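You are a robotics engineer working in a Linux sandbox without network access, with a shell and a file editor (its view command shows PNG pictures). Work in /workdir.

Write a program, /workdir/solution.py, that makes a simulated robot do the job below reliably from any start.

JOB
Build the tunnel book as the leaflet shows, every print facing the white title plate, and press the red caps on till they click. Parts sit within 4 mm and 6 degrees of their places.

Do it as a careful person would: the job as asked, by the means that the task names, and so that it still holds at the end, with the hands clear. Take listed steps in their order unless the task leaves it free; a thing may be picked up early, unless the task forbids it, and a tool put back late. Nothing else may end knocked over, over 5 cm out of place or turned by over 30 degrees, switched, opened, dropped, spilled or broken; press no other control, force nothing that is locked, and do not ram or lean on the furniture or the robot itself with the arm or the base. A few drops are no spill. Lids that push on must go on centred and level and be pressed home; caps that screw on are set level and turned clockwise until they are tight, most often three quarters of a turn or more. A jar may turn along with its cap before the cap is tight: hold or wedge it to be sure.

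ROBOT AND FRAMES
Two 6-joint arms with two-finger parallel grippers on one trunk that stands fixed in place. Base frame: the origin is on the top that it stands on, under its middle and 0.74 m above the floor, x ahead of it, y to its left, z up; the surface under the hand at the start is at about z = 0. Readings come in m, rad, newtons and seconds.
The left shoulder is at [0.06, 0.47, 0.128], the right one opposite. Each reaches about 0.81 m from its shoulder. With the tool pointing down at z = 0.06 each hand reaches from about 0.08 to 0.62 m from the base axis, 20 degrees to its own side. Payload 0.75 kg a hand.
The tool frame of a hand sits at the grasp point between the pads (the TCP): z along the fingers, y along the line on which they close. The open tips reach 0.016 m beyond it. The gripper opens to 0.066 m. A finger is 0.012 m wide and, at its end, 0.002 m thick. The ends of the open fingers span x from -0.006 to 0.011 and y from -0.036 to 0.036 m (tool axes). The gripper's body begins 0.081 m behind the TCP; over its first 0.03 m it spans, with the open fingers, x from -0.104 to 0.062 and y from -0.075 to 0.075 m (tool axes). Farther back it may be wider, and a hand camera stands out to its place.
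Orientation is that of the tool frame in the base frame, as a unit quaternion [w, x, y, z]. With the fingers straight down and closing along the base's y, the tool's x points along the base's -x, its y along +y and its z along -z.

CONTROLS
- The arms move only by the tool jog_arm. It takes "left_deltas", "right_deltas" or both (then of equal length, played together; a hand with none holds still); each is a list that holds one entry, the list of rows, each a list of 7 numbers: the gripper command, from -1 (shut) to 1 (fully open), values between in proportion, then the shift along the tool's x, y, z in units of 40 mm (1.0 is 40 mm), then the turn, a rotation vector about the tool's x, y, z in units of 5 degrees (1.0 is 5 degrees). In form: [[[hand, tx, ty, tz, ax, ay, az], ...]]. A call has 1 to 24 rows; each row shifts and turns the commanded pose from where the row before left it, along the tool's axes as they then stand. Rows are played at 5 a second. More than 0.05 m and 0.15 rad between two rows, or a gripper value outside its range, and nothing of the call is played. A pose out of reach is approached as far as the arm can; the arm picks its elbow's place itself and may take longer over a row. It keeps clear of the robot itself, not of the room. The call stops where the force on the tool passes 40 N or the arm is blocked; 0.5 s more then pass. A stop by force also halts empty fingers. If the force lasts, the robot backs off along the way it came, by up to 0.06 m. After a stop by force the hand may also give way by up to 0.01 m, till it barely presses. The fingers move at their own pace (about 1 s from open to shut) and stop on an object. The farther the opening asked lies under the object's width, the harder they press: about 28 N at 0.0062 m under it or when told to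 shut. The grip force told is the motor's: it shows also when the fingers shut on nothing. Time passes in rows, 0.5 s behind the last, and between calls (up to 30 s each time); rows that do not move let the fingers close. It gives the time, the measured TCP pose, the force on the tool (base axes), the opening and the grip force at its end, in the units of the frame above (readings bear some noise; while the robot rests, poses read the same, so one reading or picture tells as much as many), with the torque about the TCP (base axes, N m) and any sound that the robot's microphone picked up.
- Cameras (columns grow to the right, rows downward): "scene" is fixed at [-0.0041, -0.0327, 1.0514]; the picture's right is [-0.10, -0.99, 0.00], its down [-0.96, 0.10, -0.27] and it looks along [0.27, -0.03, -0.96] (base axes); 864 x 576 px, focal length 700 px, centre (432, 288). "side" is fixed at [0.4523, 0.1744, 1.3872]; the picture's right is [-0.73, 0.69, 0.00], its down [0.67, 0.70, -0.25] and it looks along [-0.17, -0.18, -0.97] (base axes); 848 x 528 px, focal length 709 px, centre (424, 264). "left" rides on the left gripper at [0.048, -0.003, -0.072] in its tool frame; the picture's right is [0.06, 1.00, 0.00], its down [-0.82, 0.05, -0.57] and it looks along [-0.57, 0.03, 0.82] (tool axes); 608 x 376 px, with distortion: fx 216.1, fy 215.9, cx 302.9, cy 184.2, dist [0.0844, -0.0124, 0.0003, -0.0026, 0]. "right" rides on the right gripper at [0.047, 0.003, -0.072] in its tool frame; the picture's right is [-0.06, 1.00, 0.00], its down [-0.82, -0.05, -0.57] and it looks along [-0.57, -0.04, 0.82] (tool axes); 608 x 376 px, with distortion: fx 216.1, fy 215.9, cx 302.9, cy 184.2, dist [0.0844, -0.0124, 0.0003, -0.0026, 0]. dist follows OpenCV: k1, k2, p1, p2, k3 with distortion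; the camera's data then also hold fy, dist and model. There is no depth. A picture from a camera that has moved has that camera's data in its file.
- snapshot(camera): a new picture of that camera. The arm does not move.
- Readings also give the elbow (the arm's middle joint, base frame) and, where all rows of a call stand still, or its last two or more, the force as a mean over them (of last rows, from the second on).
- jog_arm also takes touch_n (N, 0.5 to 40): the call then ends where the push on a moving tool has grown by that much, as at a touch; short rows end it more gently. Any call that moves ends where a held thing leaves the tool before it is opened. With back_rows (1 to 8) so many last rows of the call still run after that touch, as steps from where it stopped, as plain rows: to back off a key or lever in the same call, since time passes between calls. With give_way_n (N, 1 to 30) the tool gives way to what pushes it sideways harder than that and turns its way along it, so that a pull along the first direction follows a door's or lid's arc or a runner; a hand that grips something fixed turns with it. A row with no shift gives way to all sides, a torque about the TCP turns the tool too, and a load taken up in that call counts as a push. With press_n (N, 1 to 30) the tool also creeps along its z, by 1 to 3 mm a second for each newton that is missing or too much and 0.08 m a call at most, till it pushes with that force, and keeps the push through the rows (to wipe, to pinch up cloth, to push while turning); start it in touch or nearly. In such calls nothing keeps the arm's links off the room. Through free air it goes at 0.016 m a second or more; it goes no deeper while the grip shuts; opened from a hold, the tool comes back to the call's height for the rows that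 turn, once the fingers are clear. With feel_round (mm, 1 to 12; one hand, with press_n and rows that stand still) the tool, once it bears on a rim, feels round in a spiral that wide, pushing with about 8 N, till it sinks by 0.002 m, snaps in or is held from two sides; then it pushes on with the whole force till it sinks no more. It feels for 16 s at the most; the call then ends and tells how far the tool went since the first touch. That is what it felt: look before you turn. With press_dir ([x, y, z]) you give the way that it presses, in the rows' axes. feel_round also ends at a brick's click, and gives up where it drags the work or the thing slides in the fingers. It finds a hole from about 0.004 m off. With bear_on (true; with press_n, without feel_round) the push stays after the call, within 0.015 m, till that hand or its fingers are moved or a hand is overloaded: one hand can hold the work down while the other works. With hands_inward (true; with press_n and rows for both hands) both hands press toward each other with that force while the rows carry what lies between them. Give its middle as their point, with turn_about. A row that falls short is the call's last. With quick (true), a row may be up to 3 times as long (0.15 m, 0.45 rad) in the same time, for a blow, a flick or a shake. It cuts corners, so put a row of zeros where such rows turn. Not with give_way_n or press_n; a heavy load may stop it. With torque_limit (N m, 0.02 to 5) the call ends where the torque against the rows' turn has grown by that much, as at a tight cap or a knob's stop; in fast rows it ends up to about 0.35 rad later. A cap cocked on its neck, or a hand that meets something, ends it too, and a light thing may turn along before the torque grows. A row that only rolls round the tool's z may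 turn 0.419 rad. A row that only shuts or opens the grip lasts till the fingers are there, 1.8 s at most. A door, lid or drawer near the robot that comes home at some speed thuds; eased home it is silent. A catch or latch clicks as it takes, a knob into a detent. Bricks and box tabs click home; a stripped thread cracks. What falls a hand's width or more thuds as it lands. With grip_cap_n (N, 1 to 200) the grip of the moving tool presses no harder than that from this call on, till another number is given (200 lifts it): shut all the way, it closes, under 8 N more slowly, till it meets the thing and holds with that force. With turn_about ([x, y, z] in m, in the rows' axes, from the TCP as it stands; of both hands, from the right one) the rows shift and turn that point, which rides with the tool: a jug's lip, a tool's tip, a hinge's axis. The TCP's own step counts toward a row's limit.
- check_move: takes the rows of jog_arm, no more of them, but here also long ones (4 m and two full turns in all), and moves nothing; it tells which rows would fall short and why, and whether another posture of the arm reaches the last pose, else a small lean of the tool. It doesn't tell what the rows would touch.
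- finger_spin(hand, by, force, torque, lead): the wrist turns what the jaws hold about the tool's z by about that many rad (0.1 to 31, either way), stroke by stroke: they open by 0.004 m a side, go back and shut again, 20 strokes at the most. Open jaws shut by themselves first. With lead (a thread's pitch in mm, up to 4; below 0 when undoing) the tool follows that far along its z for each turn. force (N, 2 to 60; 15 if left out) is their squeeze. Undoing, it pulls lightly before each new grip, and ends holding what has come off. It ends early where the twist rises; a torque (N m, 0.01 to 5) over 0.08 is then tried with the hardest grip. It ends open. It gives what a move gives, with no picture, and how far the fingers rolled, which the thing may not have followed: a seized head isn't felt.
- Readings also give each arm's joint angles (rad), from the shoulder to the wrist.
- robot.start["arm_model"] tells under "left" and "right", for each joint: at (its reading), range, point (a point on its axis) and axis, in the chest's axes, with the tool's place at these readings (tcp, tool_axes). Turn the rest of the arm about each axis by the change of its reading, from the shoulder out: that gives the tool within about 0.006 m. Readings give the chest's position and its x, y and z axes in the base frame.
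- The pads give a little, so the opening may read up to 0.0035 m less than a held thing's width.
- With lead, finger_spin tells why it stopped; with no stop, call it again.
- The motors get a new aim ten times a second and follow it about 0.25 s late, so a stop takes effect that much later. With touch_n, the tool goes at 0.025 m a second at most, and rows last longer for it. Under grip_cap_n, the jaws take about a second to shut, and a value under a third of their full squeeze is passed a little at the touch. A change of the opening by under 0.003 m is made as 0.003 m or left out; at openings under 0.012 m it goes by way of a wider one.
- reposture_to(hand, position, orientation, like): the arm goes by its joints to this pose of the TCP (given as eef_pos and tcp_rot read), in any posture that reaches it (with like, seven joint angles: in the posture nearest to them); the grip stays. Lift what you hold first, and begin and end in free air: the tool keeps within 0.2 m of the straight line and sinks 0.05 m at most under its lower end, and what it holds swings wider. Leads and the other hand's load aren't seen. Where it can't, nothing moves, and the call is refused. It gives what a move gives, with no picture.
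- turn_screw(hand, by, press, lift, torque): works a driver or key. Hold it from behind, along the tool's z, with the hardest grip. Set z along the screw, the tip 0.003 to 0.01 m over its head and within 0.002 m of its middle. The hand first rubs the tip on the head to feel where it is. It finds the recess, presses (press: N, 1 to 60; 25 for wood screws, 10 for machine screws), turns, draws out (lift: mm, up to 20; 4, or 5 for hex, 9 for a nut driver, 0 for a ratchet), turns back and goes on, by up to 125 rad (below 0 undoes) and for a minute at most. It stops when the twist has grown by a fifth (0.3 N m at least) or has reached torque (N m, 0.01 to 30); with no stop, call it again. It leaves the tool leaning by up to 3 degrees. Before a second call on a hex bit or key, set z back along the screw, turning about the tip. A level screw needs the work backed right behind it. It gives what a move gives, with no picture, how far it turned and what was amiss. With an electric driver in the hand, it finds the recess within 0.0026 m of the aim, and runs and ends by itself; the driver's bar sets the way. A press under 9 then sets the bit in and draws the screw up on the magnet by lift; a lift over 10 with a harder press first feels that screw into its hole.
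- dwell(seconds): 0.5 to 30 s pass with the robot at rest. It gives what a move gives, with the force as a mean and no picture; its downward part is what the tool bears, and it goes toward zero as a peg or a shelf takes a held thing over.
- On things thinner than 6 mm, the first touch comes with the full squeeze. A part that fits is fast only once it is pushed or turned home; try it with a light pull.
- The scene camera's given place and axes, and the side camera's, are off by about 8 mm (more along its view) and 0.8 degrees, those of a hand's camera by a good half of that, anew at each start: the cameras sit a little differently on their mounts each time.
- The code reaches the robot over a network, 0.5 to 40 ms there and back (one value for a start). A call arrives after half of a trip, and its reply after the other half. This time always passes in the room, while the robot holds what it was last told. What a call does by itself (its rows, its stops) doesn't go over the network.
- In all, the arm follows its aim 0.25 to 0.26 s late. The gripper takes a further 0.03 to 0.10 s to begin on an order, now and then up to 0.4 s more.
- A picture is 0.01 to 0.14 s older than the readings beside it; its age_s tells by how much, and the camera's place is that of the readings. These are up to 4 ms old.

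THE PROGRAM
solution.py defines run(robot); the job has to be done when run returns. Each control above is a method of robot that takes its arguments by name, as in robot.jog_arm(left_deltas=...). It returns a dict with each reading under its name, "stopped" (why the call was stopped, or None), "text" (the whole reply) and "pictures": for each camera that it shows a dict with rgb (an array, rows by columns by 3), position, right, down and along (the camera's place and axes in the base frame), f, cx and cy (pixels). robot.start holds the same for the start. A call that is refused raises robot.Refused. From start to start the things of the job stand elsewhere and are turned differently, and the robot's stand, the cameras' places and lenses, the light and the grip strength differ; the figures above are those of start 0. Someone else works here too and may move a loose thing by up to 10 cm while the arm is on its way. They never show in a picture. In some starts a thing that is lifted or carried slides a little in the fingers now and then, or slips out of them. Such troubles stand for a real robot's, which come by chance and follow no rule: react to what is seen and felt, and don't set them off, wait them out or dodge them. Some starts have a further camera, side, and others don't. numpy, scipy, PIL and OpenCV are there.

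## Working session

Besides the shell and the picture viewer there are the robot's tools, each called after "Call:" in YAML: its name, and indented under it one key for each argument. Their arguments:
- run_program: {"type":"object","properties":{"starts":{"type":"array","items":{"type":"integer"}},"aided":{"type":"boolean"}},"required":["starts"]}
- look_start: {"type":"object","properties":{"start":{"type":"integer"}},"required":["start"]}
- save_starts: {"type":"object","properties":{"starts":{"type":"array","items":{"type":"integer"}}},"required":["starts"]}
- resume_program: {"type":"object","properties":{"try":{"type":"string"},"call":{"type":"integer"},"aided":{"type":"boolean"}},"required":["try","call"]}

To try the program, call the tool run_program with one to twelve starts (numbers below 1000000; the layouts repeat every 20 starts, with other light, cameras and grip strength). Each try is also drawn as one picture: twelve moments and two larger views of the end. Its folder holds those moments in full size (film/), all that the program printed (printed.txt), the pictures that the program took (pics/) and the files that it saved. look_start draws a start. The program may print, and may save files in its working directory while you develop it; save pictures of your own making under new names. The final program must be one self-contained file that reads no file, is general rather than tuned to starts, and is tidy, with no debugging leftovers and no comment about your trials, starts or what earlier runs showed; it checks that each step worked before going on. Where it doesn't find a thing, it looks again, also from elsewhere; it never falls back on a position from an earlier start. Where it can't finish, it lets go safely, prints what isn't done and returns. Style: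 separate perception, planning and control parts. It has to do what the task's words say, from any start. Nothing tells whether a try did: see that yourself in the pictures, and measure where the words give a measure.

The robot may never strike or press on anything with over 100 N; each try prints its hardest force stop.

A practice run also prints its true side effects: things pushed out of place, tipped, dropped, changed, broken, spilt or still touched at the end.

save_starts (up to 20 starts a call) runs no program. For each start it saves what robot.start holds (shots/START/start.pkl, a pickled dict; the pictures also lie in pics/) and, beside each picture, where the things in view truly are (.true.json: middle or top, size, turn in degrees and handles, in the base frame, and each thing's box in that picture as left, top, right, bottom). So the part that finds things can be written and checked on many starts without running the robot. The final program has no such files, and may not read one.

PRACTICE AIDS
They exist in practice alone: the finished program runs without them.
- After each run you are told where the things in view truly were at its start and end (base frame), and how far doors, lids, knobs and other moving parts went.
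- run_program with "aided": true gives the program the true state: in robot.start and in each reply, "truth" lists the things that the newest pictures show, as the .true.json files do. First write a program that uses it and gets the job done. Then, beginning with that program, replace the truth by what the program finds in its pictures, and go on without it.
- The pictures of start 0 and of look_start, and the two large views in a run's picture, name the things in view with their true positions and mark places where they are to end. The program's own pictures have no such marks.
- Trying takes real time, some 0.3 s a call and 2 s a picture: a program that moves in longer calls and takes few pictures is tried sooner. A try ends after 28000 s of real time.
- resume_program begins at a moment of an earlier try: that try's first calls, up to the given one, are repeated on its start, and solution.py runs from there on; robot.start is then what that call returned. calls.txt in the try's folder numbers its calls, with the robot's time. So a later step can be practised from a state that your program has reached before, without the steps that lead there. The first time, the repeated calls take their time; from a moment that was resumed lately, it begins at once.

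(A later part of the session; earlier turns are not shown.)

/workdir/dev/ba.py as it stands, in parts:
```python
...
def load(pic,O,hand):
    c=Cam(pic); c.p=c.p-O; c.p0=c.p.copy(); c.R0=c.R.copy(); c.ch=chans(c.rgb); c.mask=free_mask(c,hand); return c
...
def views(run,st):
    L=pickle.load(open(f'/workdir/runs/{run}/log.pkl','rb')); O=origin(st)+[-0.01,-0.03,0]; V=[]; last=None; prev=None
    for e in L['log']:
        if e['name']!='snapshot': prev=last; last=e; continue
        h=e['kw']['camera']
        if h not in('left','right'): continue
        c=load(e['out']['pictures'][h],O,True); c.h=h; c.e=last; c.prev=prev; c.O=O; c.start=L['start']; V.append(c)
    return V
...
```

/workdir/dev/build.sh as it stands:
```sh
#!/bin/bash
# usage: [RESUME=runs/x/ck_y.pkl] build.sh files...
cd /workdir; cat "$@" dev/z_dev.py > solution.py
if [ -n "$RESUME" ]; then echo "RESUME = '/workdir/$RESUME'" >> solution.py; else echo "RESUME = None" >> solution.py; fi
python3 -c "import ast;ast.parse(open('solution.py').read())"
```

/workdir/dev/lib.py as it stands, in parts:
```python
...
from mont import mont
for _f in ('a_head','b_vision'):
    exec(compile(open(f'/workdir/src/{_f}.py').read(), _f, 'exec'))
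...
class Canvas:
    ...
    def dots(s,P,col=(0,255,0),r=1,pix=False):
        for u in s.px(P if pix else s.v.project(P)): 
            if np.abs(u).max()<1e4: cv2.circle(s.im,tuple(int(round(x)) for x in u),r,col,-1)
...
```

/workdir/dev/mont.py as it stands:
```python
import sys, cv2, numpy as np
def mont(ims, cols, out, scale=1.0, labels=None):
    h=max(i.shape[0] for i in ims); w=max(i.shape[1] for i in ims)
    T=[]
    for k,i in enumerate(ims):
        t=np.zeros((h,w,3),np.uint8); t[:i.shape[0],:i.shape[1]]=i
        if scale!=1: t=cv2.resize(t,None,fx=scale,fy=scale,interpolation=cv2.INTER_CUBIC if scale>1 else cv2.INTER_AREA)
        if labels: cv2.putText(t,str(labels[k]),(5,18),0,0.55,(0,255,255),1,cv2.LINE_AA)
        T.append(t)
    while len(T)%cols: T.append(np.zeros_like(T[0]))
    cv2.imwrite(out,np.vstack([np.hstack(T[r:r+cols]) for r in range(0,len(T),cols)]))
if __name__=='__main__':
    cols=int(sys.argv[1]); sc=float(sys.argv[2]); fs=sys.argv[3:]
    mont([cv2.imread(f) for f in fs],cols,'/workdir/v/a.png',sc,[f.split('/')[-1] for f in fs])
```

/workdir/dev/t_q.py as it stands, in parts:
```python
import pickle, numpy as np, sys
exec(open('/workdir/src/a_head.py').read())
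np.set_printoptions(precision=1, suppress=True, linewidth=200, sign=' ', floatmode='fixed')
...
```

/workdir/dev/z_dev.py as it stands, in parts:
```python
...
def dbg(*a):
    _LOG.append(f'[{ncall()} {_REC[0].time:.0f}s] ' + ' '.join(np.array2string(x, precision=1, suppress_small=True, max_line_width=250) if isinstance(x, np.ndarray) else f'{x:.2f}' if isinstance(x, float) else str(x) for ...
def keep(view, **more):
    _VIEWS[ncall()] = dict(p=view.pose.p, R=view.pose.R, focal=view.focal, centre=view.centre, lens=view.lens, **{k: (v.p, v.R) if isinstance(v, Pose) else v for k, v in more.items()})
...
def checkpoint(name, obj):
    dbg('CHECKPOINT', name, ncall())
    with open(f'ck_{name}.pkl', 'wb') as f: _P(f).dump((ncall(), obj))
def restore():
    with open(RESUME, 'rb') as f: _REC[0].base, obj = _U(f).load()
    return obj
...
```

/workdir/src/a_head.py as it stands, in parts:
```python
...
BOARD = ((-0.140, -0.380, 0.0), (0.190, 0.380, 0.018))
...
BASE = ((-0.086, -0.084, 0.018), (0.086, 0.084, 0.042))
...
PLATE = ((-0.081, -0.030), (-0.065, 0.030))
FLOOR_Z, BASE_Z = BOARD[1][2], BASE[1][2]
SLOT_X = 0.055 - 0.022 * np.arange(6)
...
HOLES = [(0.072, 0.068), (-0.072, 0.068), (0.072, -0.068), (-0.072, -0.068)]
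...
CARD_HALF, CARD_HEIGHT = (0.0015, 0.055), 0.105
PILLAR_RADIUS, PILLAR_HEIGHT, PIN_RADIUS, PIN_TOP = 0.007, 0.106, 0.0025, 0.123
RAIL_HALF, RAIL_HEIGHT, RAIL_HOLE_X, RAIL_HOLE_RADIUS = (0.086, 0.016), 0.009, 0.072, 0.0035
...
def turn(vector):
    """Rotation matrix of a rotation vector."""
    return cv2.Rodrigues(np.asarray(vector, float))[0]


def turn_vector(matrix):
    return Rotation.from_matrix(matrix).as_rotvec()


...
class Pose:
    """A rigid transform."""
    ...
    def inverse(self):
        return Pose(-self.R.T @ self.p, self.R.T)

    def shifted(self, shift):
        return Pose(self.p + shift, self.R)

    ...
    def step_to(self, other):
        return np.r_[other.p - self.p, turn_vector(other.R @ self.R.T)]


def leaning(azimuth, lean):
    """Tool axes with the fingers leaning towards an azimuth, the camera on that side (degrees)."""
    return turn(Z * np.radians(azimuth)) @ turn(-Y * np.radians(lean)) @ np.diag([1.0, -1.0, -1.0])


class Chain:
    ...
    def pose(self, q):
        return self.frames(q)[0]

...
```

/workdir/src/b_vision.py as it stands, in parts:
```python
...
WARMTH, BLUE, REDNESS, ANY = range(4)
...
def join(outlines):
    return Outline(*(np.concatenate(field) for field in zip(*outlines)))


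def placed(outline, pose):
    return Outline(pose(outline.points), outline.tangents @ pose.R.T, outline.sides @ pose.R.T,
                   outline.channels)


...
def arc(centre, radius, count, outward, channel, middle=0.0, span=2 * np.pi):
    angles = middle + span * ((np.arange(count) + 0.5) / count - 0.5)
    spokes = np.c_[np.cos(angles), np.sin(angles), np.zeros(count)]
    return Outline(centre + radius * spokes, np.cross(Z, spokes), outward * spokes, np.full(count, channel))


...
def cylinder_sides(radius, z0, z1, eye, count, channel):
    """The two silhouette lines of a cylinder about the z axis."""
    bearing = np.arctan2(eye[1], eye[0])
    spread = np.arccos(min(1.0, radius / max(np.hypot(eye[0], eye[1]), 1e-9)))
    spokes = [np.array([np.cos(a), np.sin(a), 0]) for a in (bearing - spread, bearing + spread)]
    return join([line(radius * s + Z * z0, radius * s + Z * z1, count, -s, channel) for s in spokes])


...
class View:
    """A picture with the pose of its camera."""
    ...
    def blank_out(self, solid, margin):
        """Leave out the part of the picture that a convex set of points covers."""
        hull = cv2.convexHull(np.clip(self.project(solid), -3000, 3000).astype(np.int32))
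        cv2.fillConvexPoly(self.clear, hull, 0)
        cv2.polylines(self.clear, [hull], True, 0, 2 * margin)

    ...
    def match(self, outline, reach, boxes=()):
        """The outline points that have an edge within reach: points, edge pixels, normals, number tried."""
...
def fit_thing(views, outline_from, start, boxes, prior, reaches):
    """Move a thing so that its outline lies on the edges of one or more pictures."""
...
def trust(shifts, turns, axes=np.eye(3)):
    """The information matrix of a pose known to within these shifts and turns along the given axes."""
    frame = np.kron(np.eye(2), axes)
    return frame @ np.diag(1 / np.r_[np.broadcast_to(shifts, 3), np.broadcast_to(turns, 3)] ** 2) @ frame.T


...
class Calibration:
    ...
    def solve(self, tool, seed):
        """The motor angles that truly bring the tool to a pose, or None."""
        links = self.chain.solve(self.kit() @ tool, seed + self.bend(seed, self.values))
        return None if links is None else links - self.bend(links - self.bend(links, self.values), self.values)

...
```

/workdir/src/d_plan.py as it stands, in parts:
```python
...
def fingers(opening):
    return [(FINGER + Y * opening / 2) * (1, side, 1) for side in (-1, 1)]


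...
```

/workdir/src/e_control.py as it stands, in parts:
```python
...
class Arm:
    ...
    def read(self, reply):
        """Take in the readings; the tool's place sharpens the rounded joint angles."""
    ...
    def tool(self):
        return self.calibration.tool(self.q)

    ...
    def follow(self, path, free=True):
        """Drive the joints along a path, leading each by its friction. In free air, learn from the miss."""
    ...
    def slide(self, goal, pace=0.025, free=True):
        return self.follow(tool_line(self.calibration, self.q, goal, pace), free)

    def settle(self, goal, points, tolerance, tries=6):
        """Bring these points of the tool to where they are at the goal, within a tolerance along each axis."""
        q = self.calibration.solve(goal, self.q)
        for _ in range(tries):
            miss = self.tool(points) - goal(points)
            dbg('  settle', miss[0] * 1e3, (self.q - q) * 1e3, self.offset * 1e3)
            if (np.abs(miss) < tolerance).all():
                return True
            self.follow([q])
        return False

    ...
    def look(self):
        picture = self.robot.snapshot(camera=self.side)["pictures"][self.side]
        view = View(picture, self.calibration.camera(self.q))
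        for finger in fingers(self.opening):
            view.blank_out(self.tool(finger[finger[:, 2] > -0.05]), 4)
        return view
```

View /workdir/v/a.png

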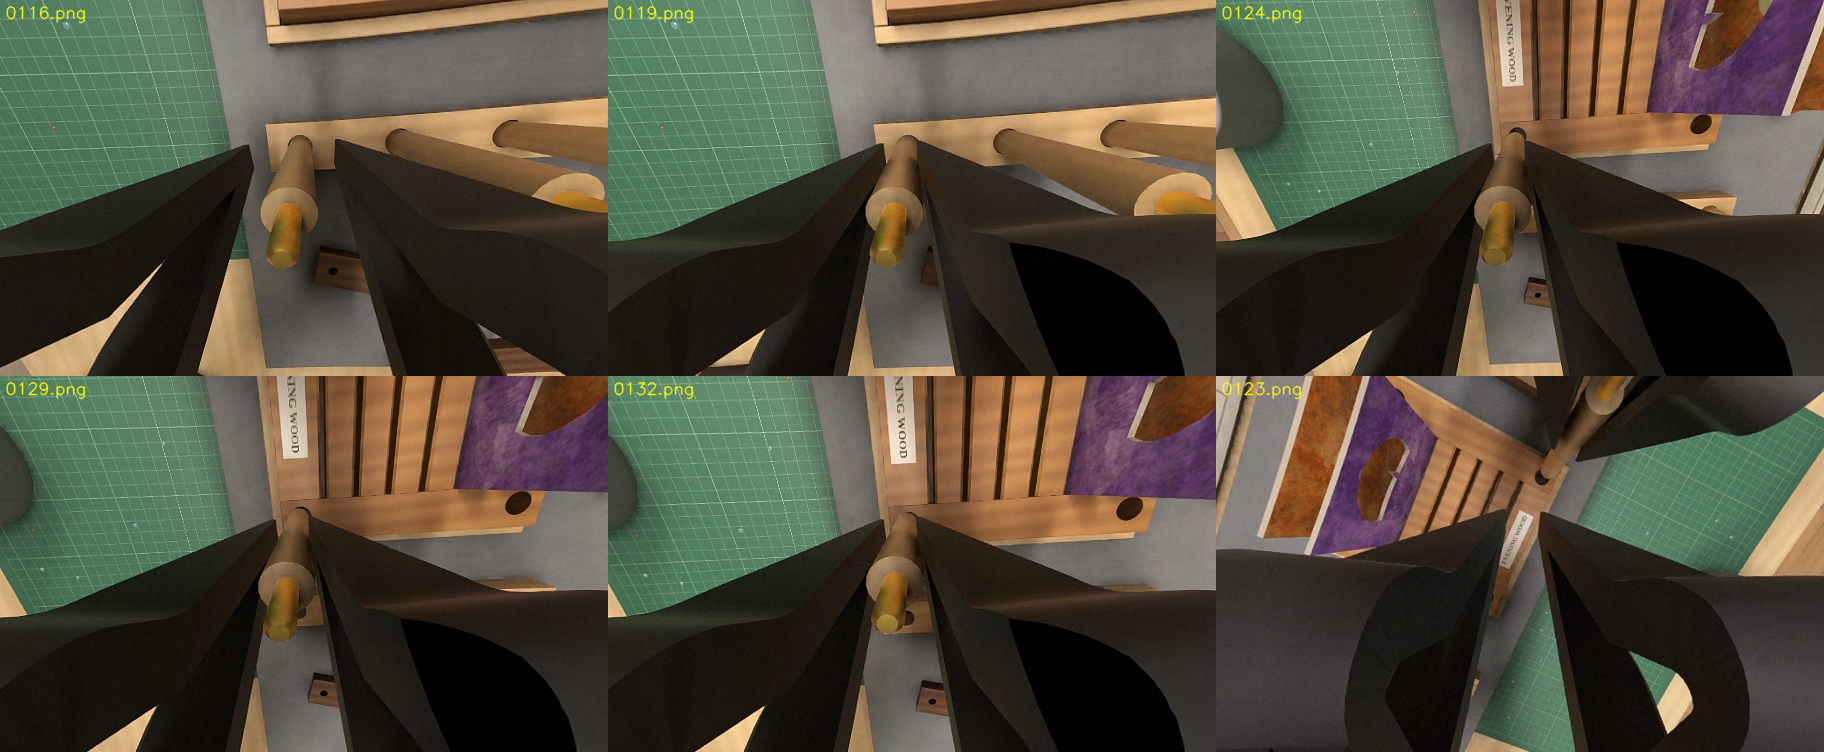

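```bash
cd /workdir; cat >> dev/lib.py <<'EOF'
_V={}
def kept(run,n):
    run=glob.glob(f'/workdir/runs/{run}*')[0]
    if run not in _V: _V[run]=pickle.load(open(run+'/views.pkl','rb'))
    d=_V[run][n]
    v=View(dict(rgb=cv2.imread(run+'/im/%04d.png'%n)[...,::-1].copy(),f=d['focal'][0],fy=d['focal'][1],cx=d['centre'][0],cy=d['centre'][1],dist=d['lens']),Pose(d['p'],d['R']))
    v.more={k:(Pose(*x) if isinstance(x,tuple) and len(x)==2 and np.shape(x[1])==(3,3) else x) for k,x in d.items()}
    return v
def ring(c,r,n=40,R=np.eye(3)):
    a=np.arange(n)*2*np.pi/n; return np.asarray(c)+np.c_[np.cos(a),np.sin(a),0*a]*r@R.T
EOF
cat > dev/t1.py <<'EOF'
from lib import *
ims=[]
for n in (116,124,129,132):
    v=kept('011',n); T=v.more['tool']
    c=Canvas(v,6,(250,110,330,280),0.7)
    if n==116:
        foot=Pose((-0.08,-0.15,0.018)); g=kept('011',119).more['tool']; held=g.inverse()@foot; held.p[1]=0; held.R=leaning(90,15).T
        c.dots(ring((-0.08,-0.15,0.036),0.0074),(255,0,0))
    else:
        foot=T@held; c.dots(ring((-0.072,-0.068,0.042),0.0073),(255,0,0)); c.dots(foot(ring((0,0,0),0.007)),(0,255,0))
    c.dots(foot(ring((0,0,0.106),0.007)),(0,255,0)); c.dots(foot(ring((0,0,0.106),0.003)),(0,0,255)); c.dots(foot(ring((0,0,0.123),0.002)),(0,0,255))
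    ims.append(c.im)
mont(ims,4,'/workdir/v/a.png')
EOF
cd dev; python3 t1.py
```

```text
(no output)
```

View /workdir/v/a.png

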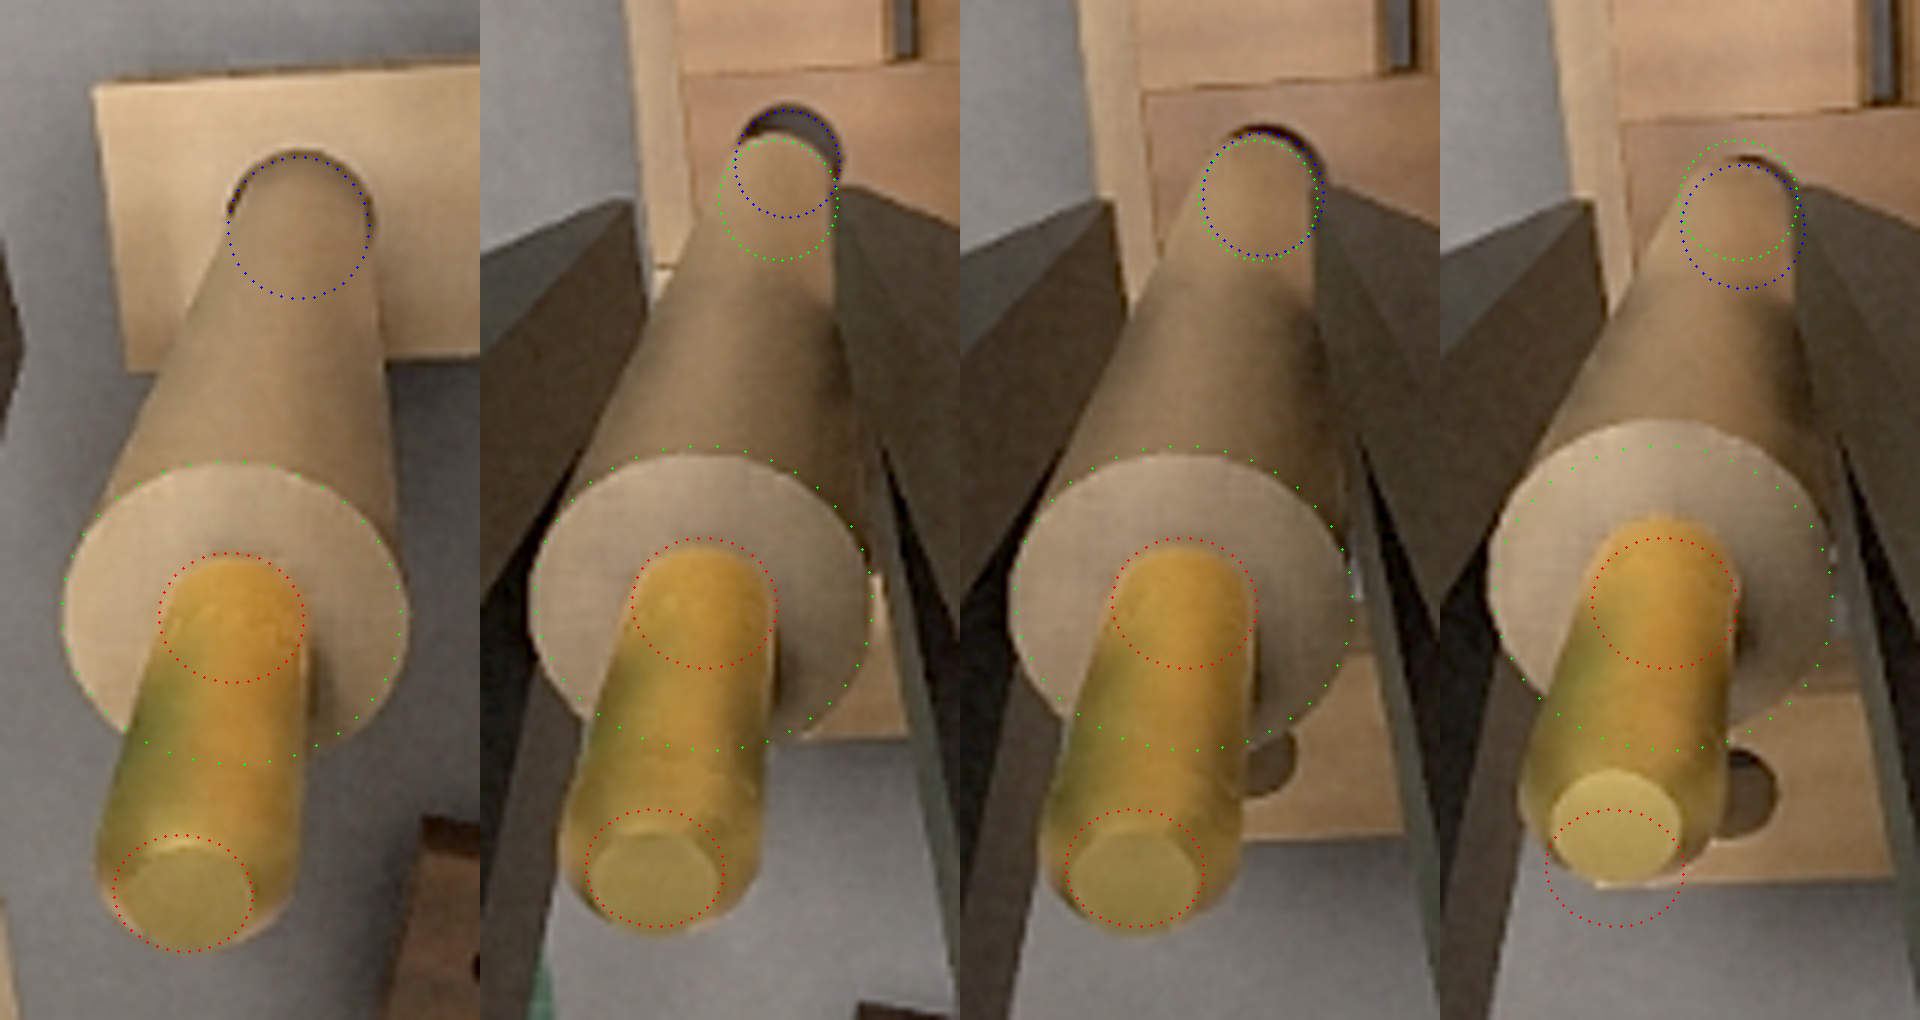

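```bash
cd /workdir; python3 - <<'EOF'
import re
s=open('src/a_head.py').read()
s=s.replace("PILLAR_RADIUS, PILLAR_HEIGHT, PIN_RADIUS, PIN_TOP = 0.007, 0.106, 0.0025, 0.123","PILLAR_RADIUS, PILLAR_HEIGHT, PIN_RADIUS, PIN_TIP_RADIUS, PIN_TOP = 0.007, 0.106, 0.003, 0.0018, 0.123")
s=s.replace("FLOOR_Z, BASE_Z = BOARD[1][2], BASE[1][2]","FLOOR_Z, SEAT_Z, BASE_Z = BOARD[1][2], 0.024, BASE[1][2]")
open('src/a_head.py','w').write(s)
EOF
cat > src/c_parts.py <<'EOF'


# --------------------------------------------------------------------------------------
# The parts' outlines, each in its own frame with the origin under its middle
# --------------------------------------------------------------------------------------

def pillar_outline(eye):
    bearing, distance = np.arctan2(eye[1], eye[0]), np.hypot(eye[0], eye[1])
    shoulder = Z * PILLAR_HEIGHT
    parts = [arc(shoulder, PILLAR_RADIUS, 24, -1, ANY, bearing, 1.5 * np.pi), arc(Z * PIN_TOP, PIN_TIP_RADIUS, 10, -1, ANY)]
    if distance > 1.2 * PIN_RADIUS:
        parts += [cylinder_sides(PIN_RADIUS, PILLAR_HEIGHT, PIN_TOP - 0.003, eye, 7, WARMTH),
                  arc(shoulder, PIN_RADIUS, 7, -1, WARMTH, bearing, 2 * np.arccos(PIN_RADIUS / distance))]
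    if distance > 1.2 * PILLAR_RADIUS:
        parts += [cylinder_sides(PILLAR_RADIUS, 0, PILLAR_HEIGHT, eye, 20, ANY),
                  arc(np.zeros(3), PILLAR_RADIUS, 12, -1, BLUE, bearing, 2 * np.arccos(PILLAR_RADIUS / distance))]
    return join(parts)
EOF
sed -i "s/for _f in ('a_head','b_vision')/for _f in ('a_head','b_vision','c_parts','d_plan')/" dev/lib.py
cat > dev/t1.py <<'EOF'
from lib import *
ims=[]
foot=Pose((-0.08,-0.15,0.018)); g=kept('011',119).more['tool']; held=g.inverse()@foot; held.p[1]=0; held.R=leaning(90,15).T
for n in (119,124,129,132):
    v=kept('011',n); T=v.more['tool']
    for f in fingers(0.0135): v.blank_out(T(f[f[:,2]>-0.05]),1)
    c=Canvas(v,6,(250,110,330,280),0.7)
    G=Pose((0,0,0.087))
    st=T@held@G
    out=lambda e: placed(pillar_outline(G(e)),G.inverse())
    fit=fit_thing([v],out,st,[],trust((0.003,0.0005,0.003),(0.01,0.1,0.01),T.R),(8,5,3,2,1.5))
    P=fit.pose@G.inverse()
    print(fit.agreeing,fit.tried,st.step_to(fit.pose)*1e3,'foot',P.p*1e3, np.sqrt(np.diag(np.linalg.inv(fit.information+trust(.01,.1))))*1e3)
    o=placed(out(fit.pose.inverse()(v.pose.p)),fit.pose)
    c.dots(o.points,(0,255,0)); m=v.match(o,1.5); c.dots(m[1],(0,0,255),pix=True)
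    ims.append(c.im)
mont(ims,4,'/workdir/v/a.png')
EOF
cd dev; python3 t1.py
```

```text
42 53 [ -0.37  -0.4    1.33 -14.82   8.27  -0.12] foot [ -81.65 -151.69   19.35] [ 0.05  0.13  0.3   3.3   2.54 99.98]
51 55 [-0.13 -0.11  0.14  9.56  2.67  0.02] foot [-72.72 -67.48  72.28] [  0.05   0.12   0.27   2.05   1.5  100.  ]
50 54 [-0.14 -0.07  0.25  8.22  3.52  0.02] foot [-72.91 -67.46  45.71] [ 0.05  0.13  0.29  2.23  1.59 99.99]
46 53 [ -0.1    0.64   0.89 -33.19   9.93  -0.2 ] foot [-73.3  -67.16  42.31] [ 0.05  0.12  0.32  2.4   2.38 99.98]
```

View /workdir/v/a.png

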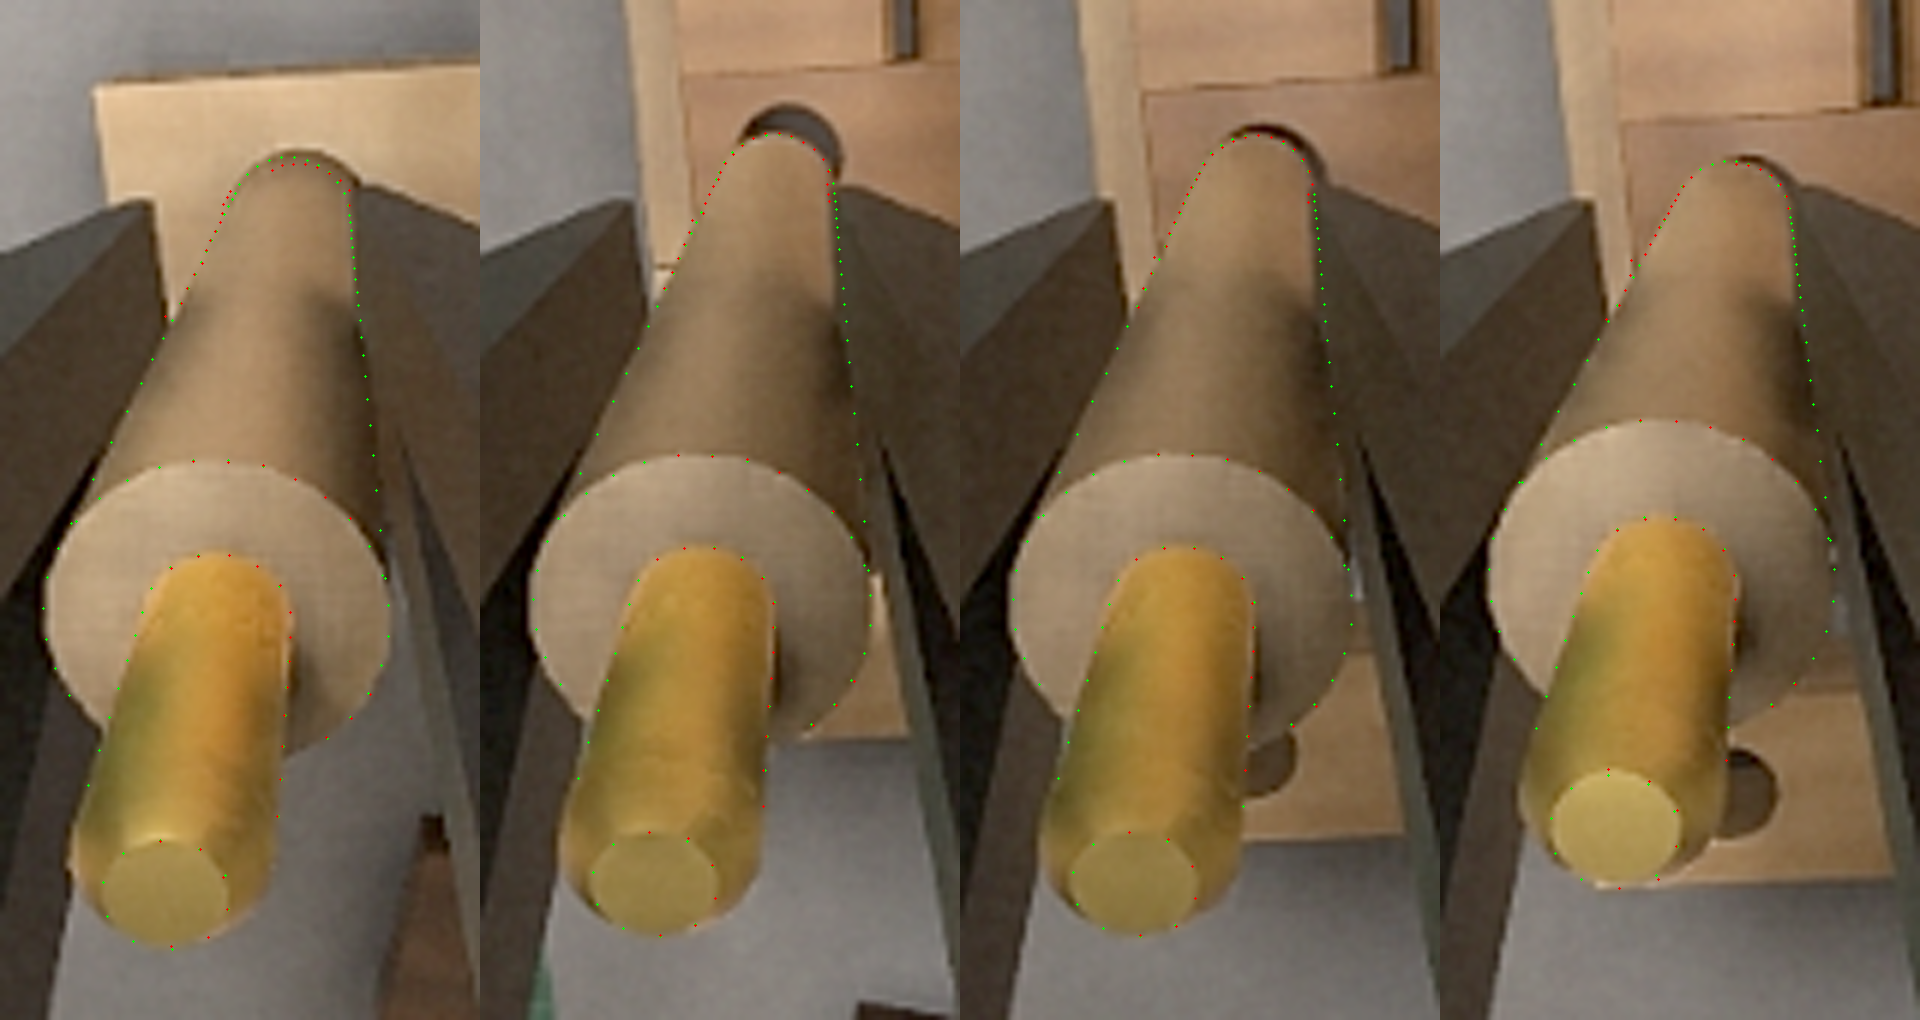

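```bash
cd /workdir; cat > dev/x3.py <<'EOF'

G = Pose((0, 0, 0.087))
def in_hand(R, held):
    v = R.look(); T = R.tool
    out = lambda e: placed(pillar_outline(G(e)), G.inverse())
    fit = fit_thing([v], out, T @ held @ G, [], trust((0.003, 0.0005, 0.003), (0.01, 0.1, 0.01), T.R), (8, 5, 3, 2, 1.5))
    P = fit.pose @ G.inverse()
    keep(v, tool=T, part=P)
    return T.inverse() @ P, P, fit

def run(robot):
    L, R = restore()
    held = R.tool.inverse() @ Pose((-0.073, -0.067, 0.042)); held.p[1] = 0; held.R = leaning(90, 15).T
    hole = np.r_[HOLES[3], 0]; s = -1
    rng = np.random.default_rng(0)
    for ex, ey in ((0, 0), (0, 1.5), (0, -1.5), (1.5, 0), (-1.5, 0), (1.5, 1.5), (-1.5, -1.5), (0, 2.5), (0, -2.5), (0, 0)):
        R.slide(R.tool.shifted(Z * (0.055 - (R.tool @ held).p[2])), 0.005, False)
        held, P, fit = in_hand(R, held)
        e = np.array([ex, ey, 0]) * 1e-3
        at = lambda x, z, tilt: Pose(hole + e + (s * x * 1e-3, 0, z * 1e-3), turn(Y * s * np.radians(tilt))) @ held.inverse()
        R.slide(at(-2.5, 46, 8), 0.01)
        R.settle(at(-2.5, 46, 8), held([(0, 0, 0)]), (0.0008, 0.0008, 0.0015))
        dbg('TRIAL', ex, ey, 'held', held.p * 1e3, np.degrees(turn_vector(held.R @ leaning(90, 15))), fit.agreeing, fit.tried)
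        for group in ([(-2.5, 43, 8), (-2.5, 41, 8), (-2, 40, 8)], [(-1, 39.5, 8), (0, 39, 8), (1, 38.5, 8), (2, 38, 8), (2.5, 37, 8)], [(1.5, 36, 6), (0.5, 34, 4), (0, 32, 2), (0, 30, 0)]):
            path = [R.calibration.solve(at(*w), R.q) for w in group]
            R.follow(path, False)
            h2, P, fit = in_hand(R, held)
            dbg('   foot', (P.p - hole) * 1e3, 'blind', ((R.tool @ held).p - hole) * 1e3, 'tilt', np.degrees(turn_vector(P.R)), fit.agreeing, R.force)
            if group[0][0] == -1 and P.p[2] > 0.0412: break
        held = h2
    checkpoint('pillars', (L, R))
EOF
sed -i "s/            dbg('  settle'/            0 and dbg('  settle'/" src/e_control.py
RESUME=runs/011_start1/ck_pillars.pkl dev/build.sh src/a_head.py src/b_vision.py src/c_parts.py src/d_plan.py src/e_control.py dev/xc.py dev/x3.py; tail -3 runs/011_start1/calls.txt
```

```text
130 137.6 s jog_arm
131 137.6 s snapshot
132 137.6 s snapshot
```

Call:
resume_program:
  try: "011_start1"
  call: 132
  aided: true

```text
start 1: the program ran to its end; ended at 244 s after 134 calls; force stops 0; side effects: tunnel pillar0 is still touched; picture: runs/012_start1/film.png
truly, at the start (base frame, m): black scene card middle [0.325, 0.25, 0.071], turned -90.0 degrees; green scene card middle [0.445, 0.25, 0.071], turned -90.0 degrees; teal scene card middle [0.245, 0.25, 0.071], turned -90.0 degrees; blue scene card middle [0.365, 0.25, 0.071], turned -90.0 degrees; purple scene card middle [0.285, 0.25, 0.071], turned -90.0 degrees; orange scene card middle [0.405, 0.25, 0.071], turned -90.0 degrees; pillar middle [0.255, -0.13, 0.08], turned 90.0 degrees; pillar middle [0.315, -0.13, 0.08], turned 90.0 degrees; pillar middle [0.375, -0.13, 0.08], turned 90.0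 degrees; pillar middle [0.435, -0.13, 0.08], turned 90.0 degrees; top rail middle [0.345, -0.253, 0.023], turned -105.0 degrees; top rail middle [0.418, -0.335, 0.023], turned 98.0 degrees; red end cap middle [0.166, -0.232, 0.009], turned 78.0 degrees; red end cap middle [0.315, -0.192, 0.027], turned 90.0 degrees; red end cap middle [0.479, -0.182, 0.027], turned -34.0 degrees; red end cap middle [0.479, -0.038, 0.027], turned -51.0 degrees
truly, at the end (base frame, m): black scene card middle [0.325, 0.25, 0.071], turned -90.0 degrees; green scene card middle [0.445, 0.25, 0.071], turned -90.0 degrees; teal scene card middle [0.245, 0.25, 0.071], turned -90.0 degrees; blue scene card middle [0.365, 0.25, 0.071], turned -90.0 degrees; purple scene card middle [0.368, 0.0, 0.081], turned -89.0 degrees; orange scene card middle [0.39, 0.001, 0.081], turned -89.0 degrees; pillar middle [0.256, -0.06, 0.111], turned 81.0 degrees; pillar middle [0.315, -0.13, 0.08], turned 90.0 degrees; pillar middle [0.375, -0.13, 0.08], turned 90.0 degrees; pillar middle [0.435, -0.13, 0.08], turned 90.0 degrees; top rail middle [0.345, -0.253, 0.023], turned -105.0 degrees; top rail middle [0.418, -0.335, 0.023], turned 98.0 degrees; red end cap middle [0.315, -0.192, 0.027], turned 90.0 degrees; red end cap middle [0.479, -0.182, 0.027], turned -34.0 degrees; red end cap middle [0.479, -0.038, 0.027], turned -51.0 degrees; slotted plinth middle [0.335, -0.003, 0.035], turned -89.0 degrees
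```

```bash
cd /workdir; d=$(ls -d runs/* | tail -1); echo $d; cat $d/dbg.txt
```

```text
runs/012_start1
[137 142s] TRIAL 0 0 held [-23.2  -0.4  81.5] [-0.1  0.6 -0. ] 22 42
[139 143s]    foot [ 2.   0.7 46.4] blind [ 2.6  1.  43.9] tilt [-1.4 -8.4 -0.1] 21 [0.9 0.7 8. ]
[141 145s]    foot [-1.   1.1 47.5] blind [-0.4  2.  42. ] tilt [-2.1 -8.6 -0.1] 26 [ 6.1 10.6  2.3]
[150 152s] TRIAL 0 1.50 held [-21.8   0.   75.5] [-0.5 -1.7 -0.1] 24 38
[152 153s]    foot [ 3.6  5.6 49.4] blind [ 2.2  7.1 47.3] tilt [-0.2 -9.4 -0.5] 14 [-1.7  2.4 17.8]
[154 155s]    foot [ 4.2  5.2 49. ] blind [ 1.8  4.5 45.8] tilt [  0.8 -10.5  -0.2] 16 [0.5 3.  7.6]
[163 161s] TRIAL 0 -1.50 held [-22.8   0.8  74.5] [-1.3 -2.8 -0.4] 21 39
[165 163s]    foot [ 2.9 -0.1 43.9] blind [ 2.6  0.2 45.5] tilt [ 1.1 -8.4 -0. ] 22 [-0.8 -3.7 17. ]
[167 165s]    foot [ 0.3 -0.8 48.6] blind [ 0.1  0.3 44.2] tilt [-1.8 -8.8  0.1] 23 [ 5.2  8.3 13.4]
[176 171s] TRIAL 1.50 0 held [-20.5   2.3  73.5] [-2.  -3.  -0.6] 26 40
[178 172s]    foot [ 1.2 -1.  28.2] blind [ 4.5 -1.1 34. ] tilt [ 1.1 -5.4 -0.2] 27 [ 4.2  7.8 11.9]
[180 174s]    foot [ 1.1 -1.3 33.5] blind [ 4.2 -3.2 34. ] tilt [ 1.3 -6.6 -0.4] 24 [ 7.9 10.4  0.8]
[182 176s]    foot [-0.8 -3.5 28.9] blind [ 2.4 -1.9 28.6] tilt [-0.6  2.   0. ] 20 [-8.1 -9.3  2.4]
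[191 184s] TRIAL -1.50 0 held [-15.8   0.3  68.7] [-0.5 -2.  -0.1] 19 37
[193 185s]    foot [ 3.4 -2.6 46.1] blind [ 1.9 -0.8 49.1] tilt [ 0.6 -9.  -0.3] 15 [ 2.3 -1.3  4.5]
[195 187s]    foot [ 3.  -3.1 42.1] blind [ 0.9 -1.4 46.7] tilt [ 0.9 -9.5 -0.6] 17 [ 8.8 11.3 -0.9]
[204 194s] TRIAL 1.50 1.50 held [-21.2   1.3  70. ] [-1.2 -4.2 -0.4] 20 37
[206 195s]    foot [ 4.1 -1.6 42.6] blind [ 5.6  1.6 41.4] tilt [-1.6 -7.5 -0.2] 6 [ 1.4 -0.8  8.7]
[208 197s]    foot [ 4.7 -1.8 39.5] blind [ 5.   2.5 41.7] tilt [-0.9 -8.5 -0.1] 11 [ 9.  10.4  2.6]
[210 198s]    foot [ 0.8  0.7 43.8] blind [ 1.8  4.8 40.2] tilt [-1.8 -0.   0.7] 12 [ -8.7 -14.5   5.5]
[219 206s] TRIAL -1.50 -1.50 held [-22.2  -0.7  62.6] [-0.2 -8.  -0. ] 9 29
[221 207s]    foot [ 2.1  0.  52.6] blind [ 3.1  1.3 47.8] tilt [-0.8 -8.4 -0.4] 21 [ 4.2  2.9 20.9]
[223 209s]    foot [-5.4  0.3 48.2] blind [ 1.  1. 46.] tilt [ 0.2 -5.5 -0.1] 17 [ 8.  10.4 14.1]
[232 216s] TRIAL 0 2.50 held [-15.6  -5.1  54. ] [ 1.6 -8.1  0.6] 25 64
[234 217s]    foot [ 1.7  3.3 39.4] blind [ 1.2  2.6 37.9] tilt [ 0.4 -8.  -0.3] 12 [-5.4  4.1 24.2]
[236 219s]    foot [ 2.1  7.  37.8] blind [ 1.2  2.9 38.1] tilt [ 2.8 -8.8 -0.4] 25 [ 0.7 11.6 14.1]
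[238 220s]    foot [-2.   5.4 25.3] blind [-2.   3.7 25.3] tilt [1.5 0.3 0.8] 7 [-11.9  -1.   14.1]
[247 228s] TRIAL 0 -2.50 held [-13.8  -5.3  53.6] [ 1.4 -5.9  0.5] 9 25
[249 230s]    foot [ 3.9 -8.4 33.8] blind [ 4.  -5.9 33. ] tilt [-3.7 -7.9 -0.3] 11 [ 1.7  5.8 -0.8]
[251 231s]    foot [ 3.  -5.7 33.4] blind [ 2.1 -6.4 33.7] tilt [ 0.3 -8.6 -0.2] 3 [ 7.6 14.3 -4.3]
[253 233s]    foot [-0.7  0.3 33.8] blind [-0.4 -3.1 33.7] tilt [ 1.2 -0.4  0.7] 5 [-11.  -10.6   0.9]
[262 241s] TRIAL 0 0 held [-16.6  -5.4  52. ] [ 1.5 -8.7  0.6] 7 22
[264 242s]    foot [ 2.8 -0.  45. ] blind [ 2.8  2.6 45. ] tilt [-1.  -8.3 -0. ] 5 [ 1.1  1.1 11. ]
[266 244s]    foot [ 0.   2.5 45.1] blind [ 0.   2.5 45.1] tilt [ 1.3 -8.6 -0.2] 2 [ 6.6 11.9  2.4]
[266 244s] CHECKPOINT pillars 266
```

```bash
cd /workdir; ls runs/012_start1/im | tr '\n' ' '; cat > dev/t1.py <<'EOF'
from lib import *
ims=[]; N=(134,139,141,143,152,165,173,182)
V=pickle.load(open('/workdir/runs/012_start1/views.pkl','rb')); N=sorted(V)[:12]
for n in N:
    v=kept('012',n); P=v.more['part']
    c=Canvas(v,3,(230,80,335,290),0.7)
    o=placed(pillar_outline(P.inverse()(v.pose.p)),P)
    c.dots(o.points,(0,255,0),1); c.dots(ring((-0.072,-0.068,0.042),0.0073),(255,0,0))
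    ims.append(c.im)
mont(ims,6,'/workdir/v/a.png',1,N)
EOF
cd dev; python3 t1.py
```

```text
0134.png 0139.png 0141.png 0143.png 0152.png 0154.png 0156.png 0165.png 0167.png 0169.png 0178.png 0180.png 0182.png 0184.png 0193.png 0195.png 0197.png 0206.png 0208.png 0210.png 0212.png 0221.png 0223.png 0225.png 0234.png 0236.png 0238.png 0240.png 0249.png 0251.png 0253.png 0255.png 0264.png 0266.png 
```

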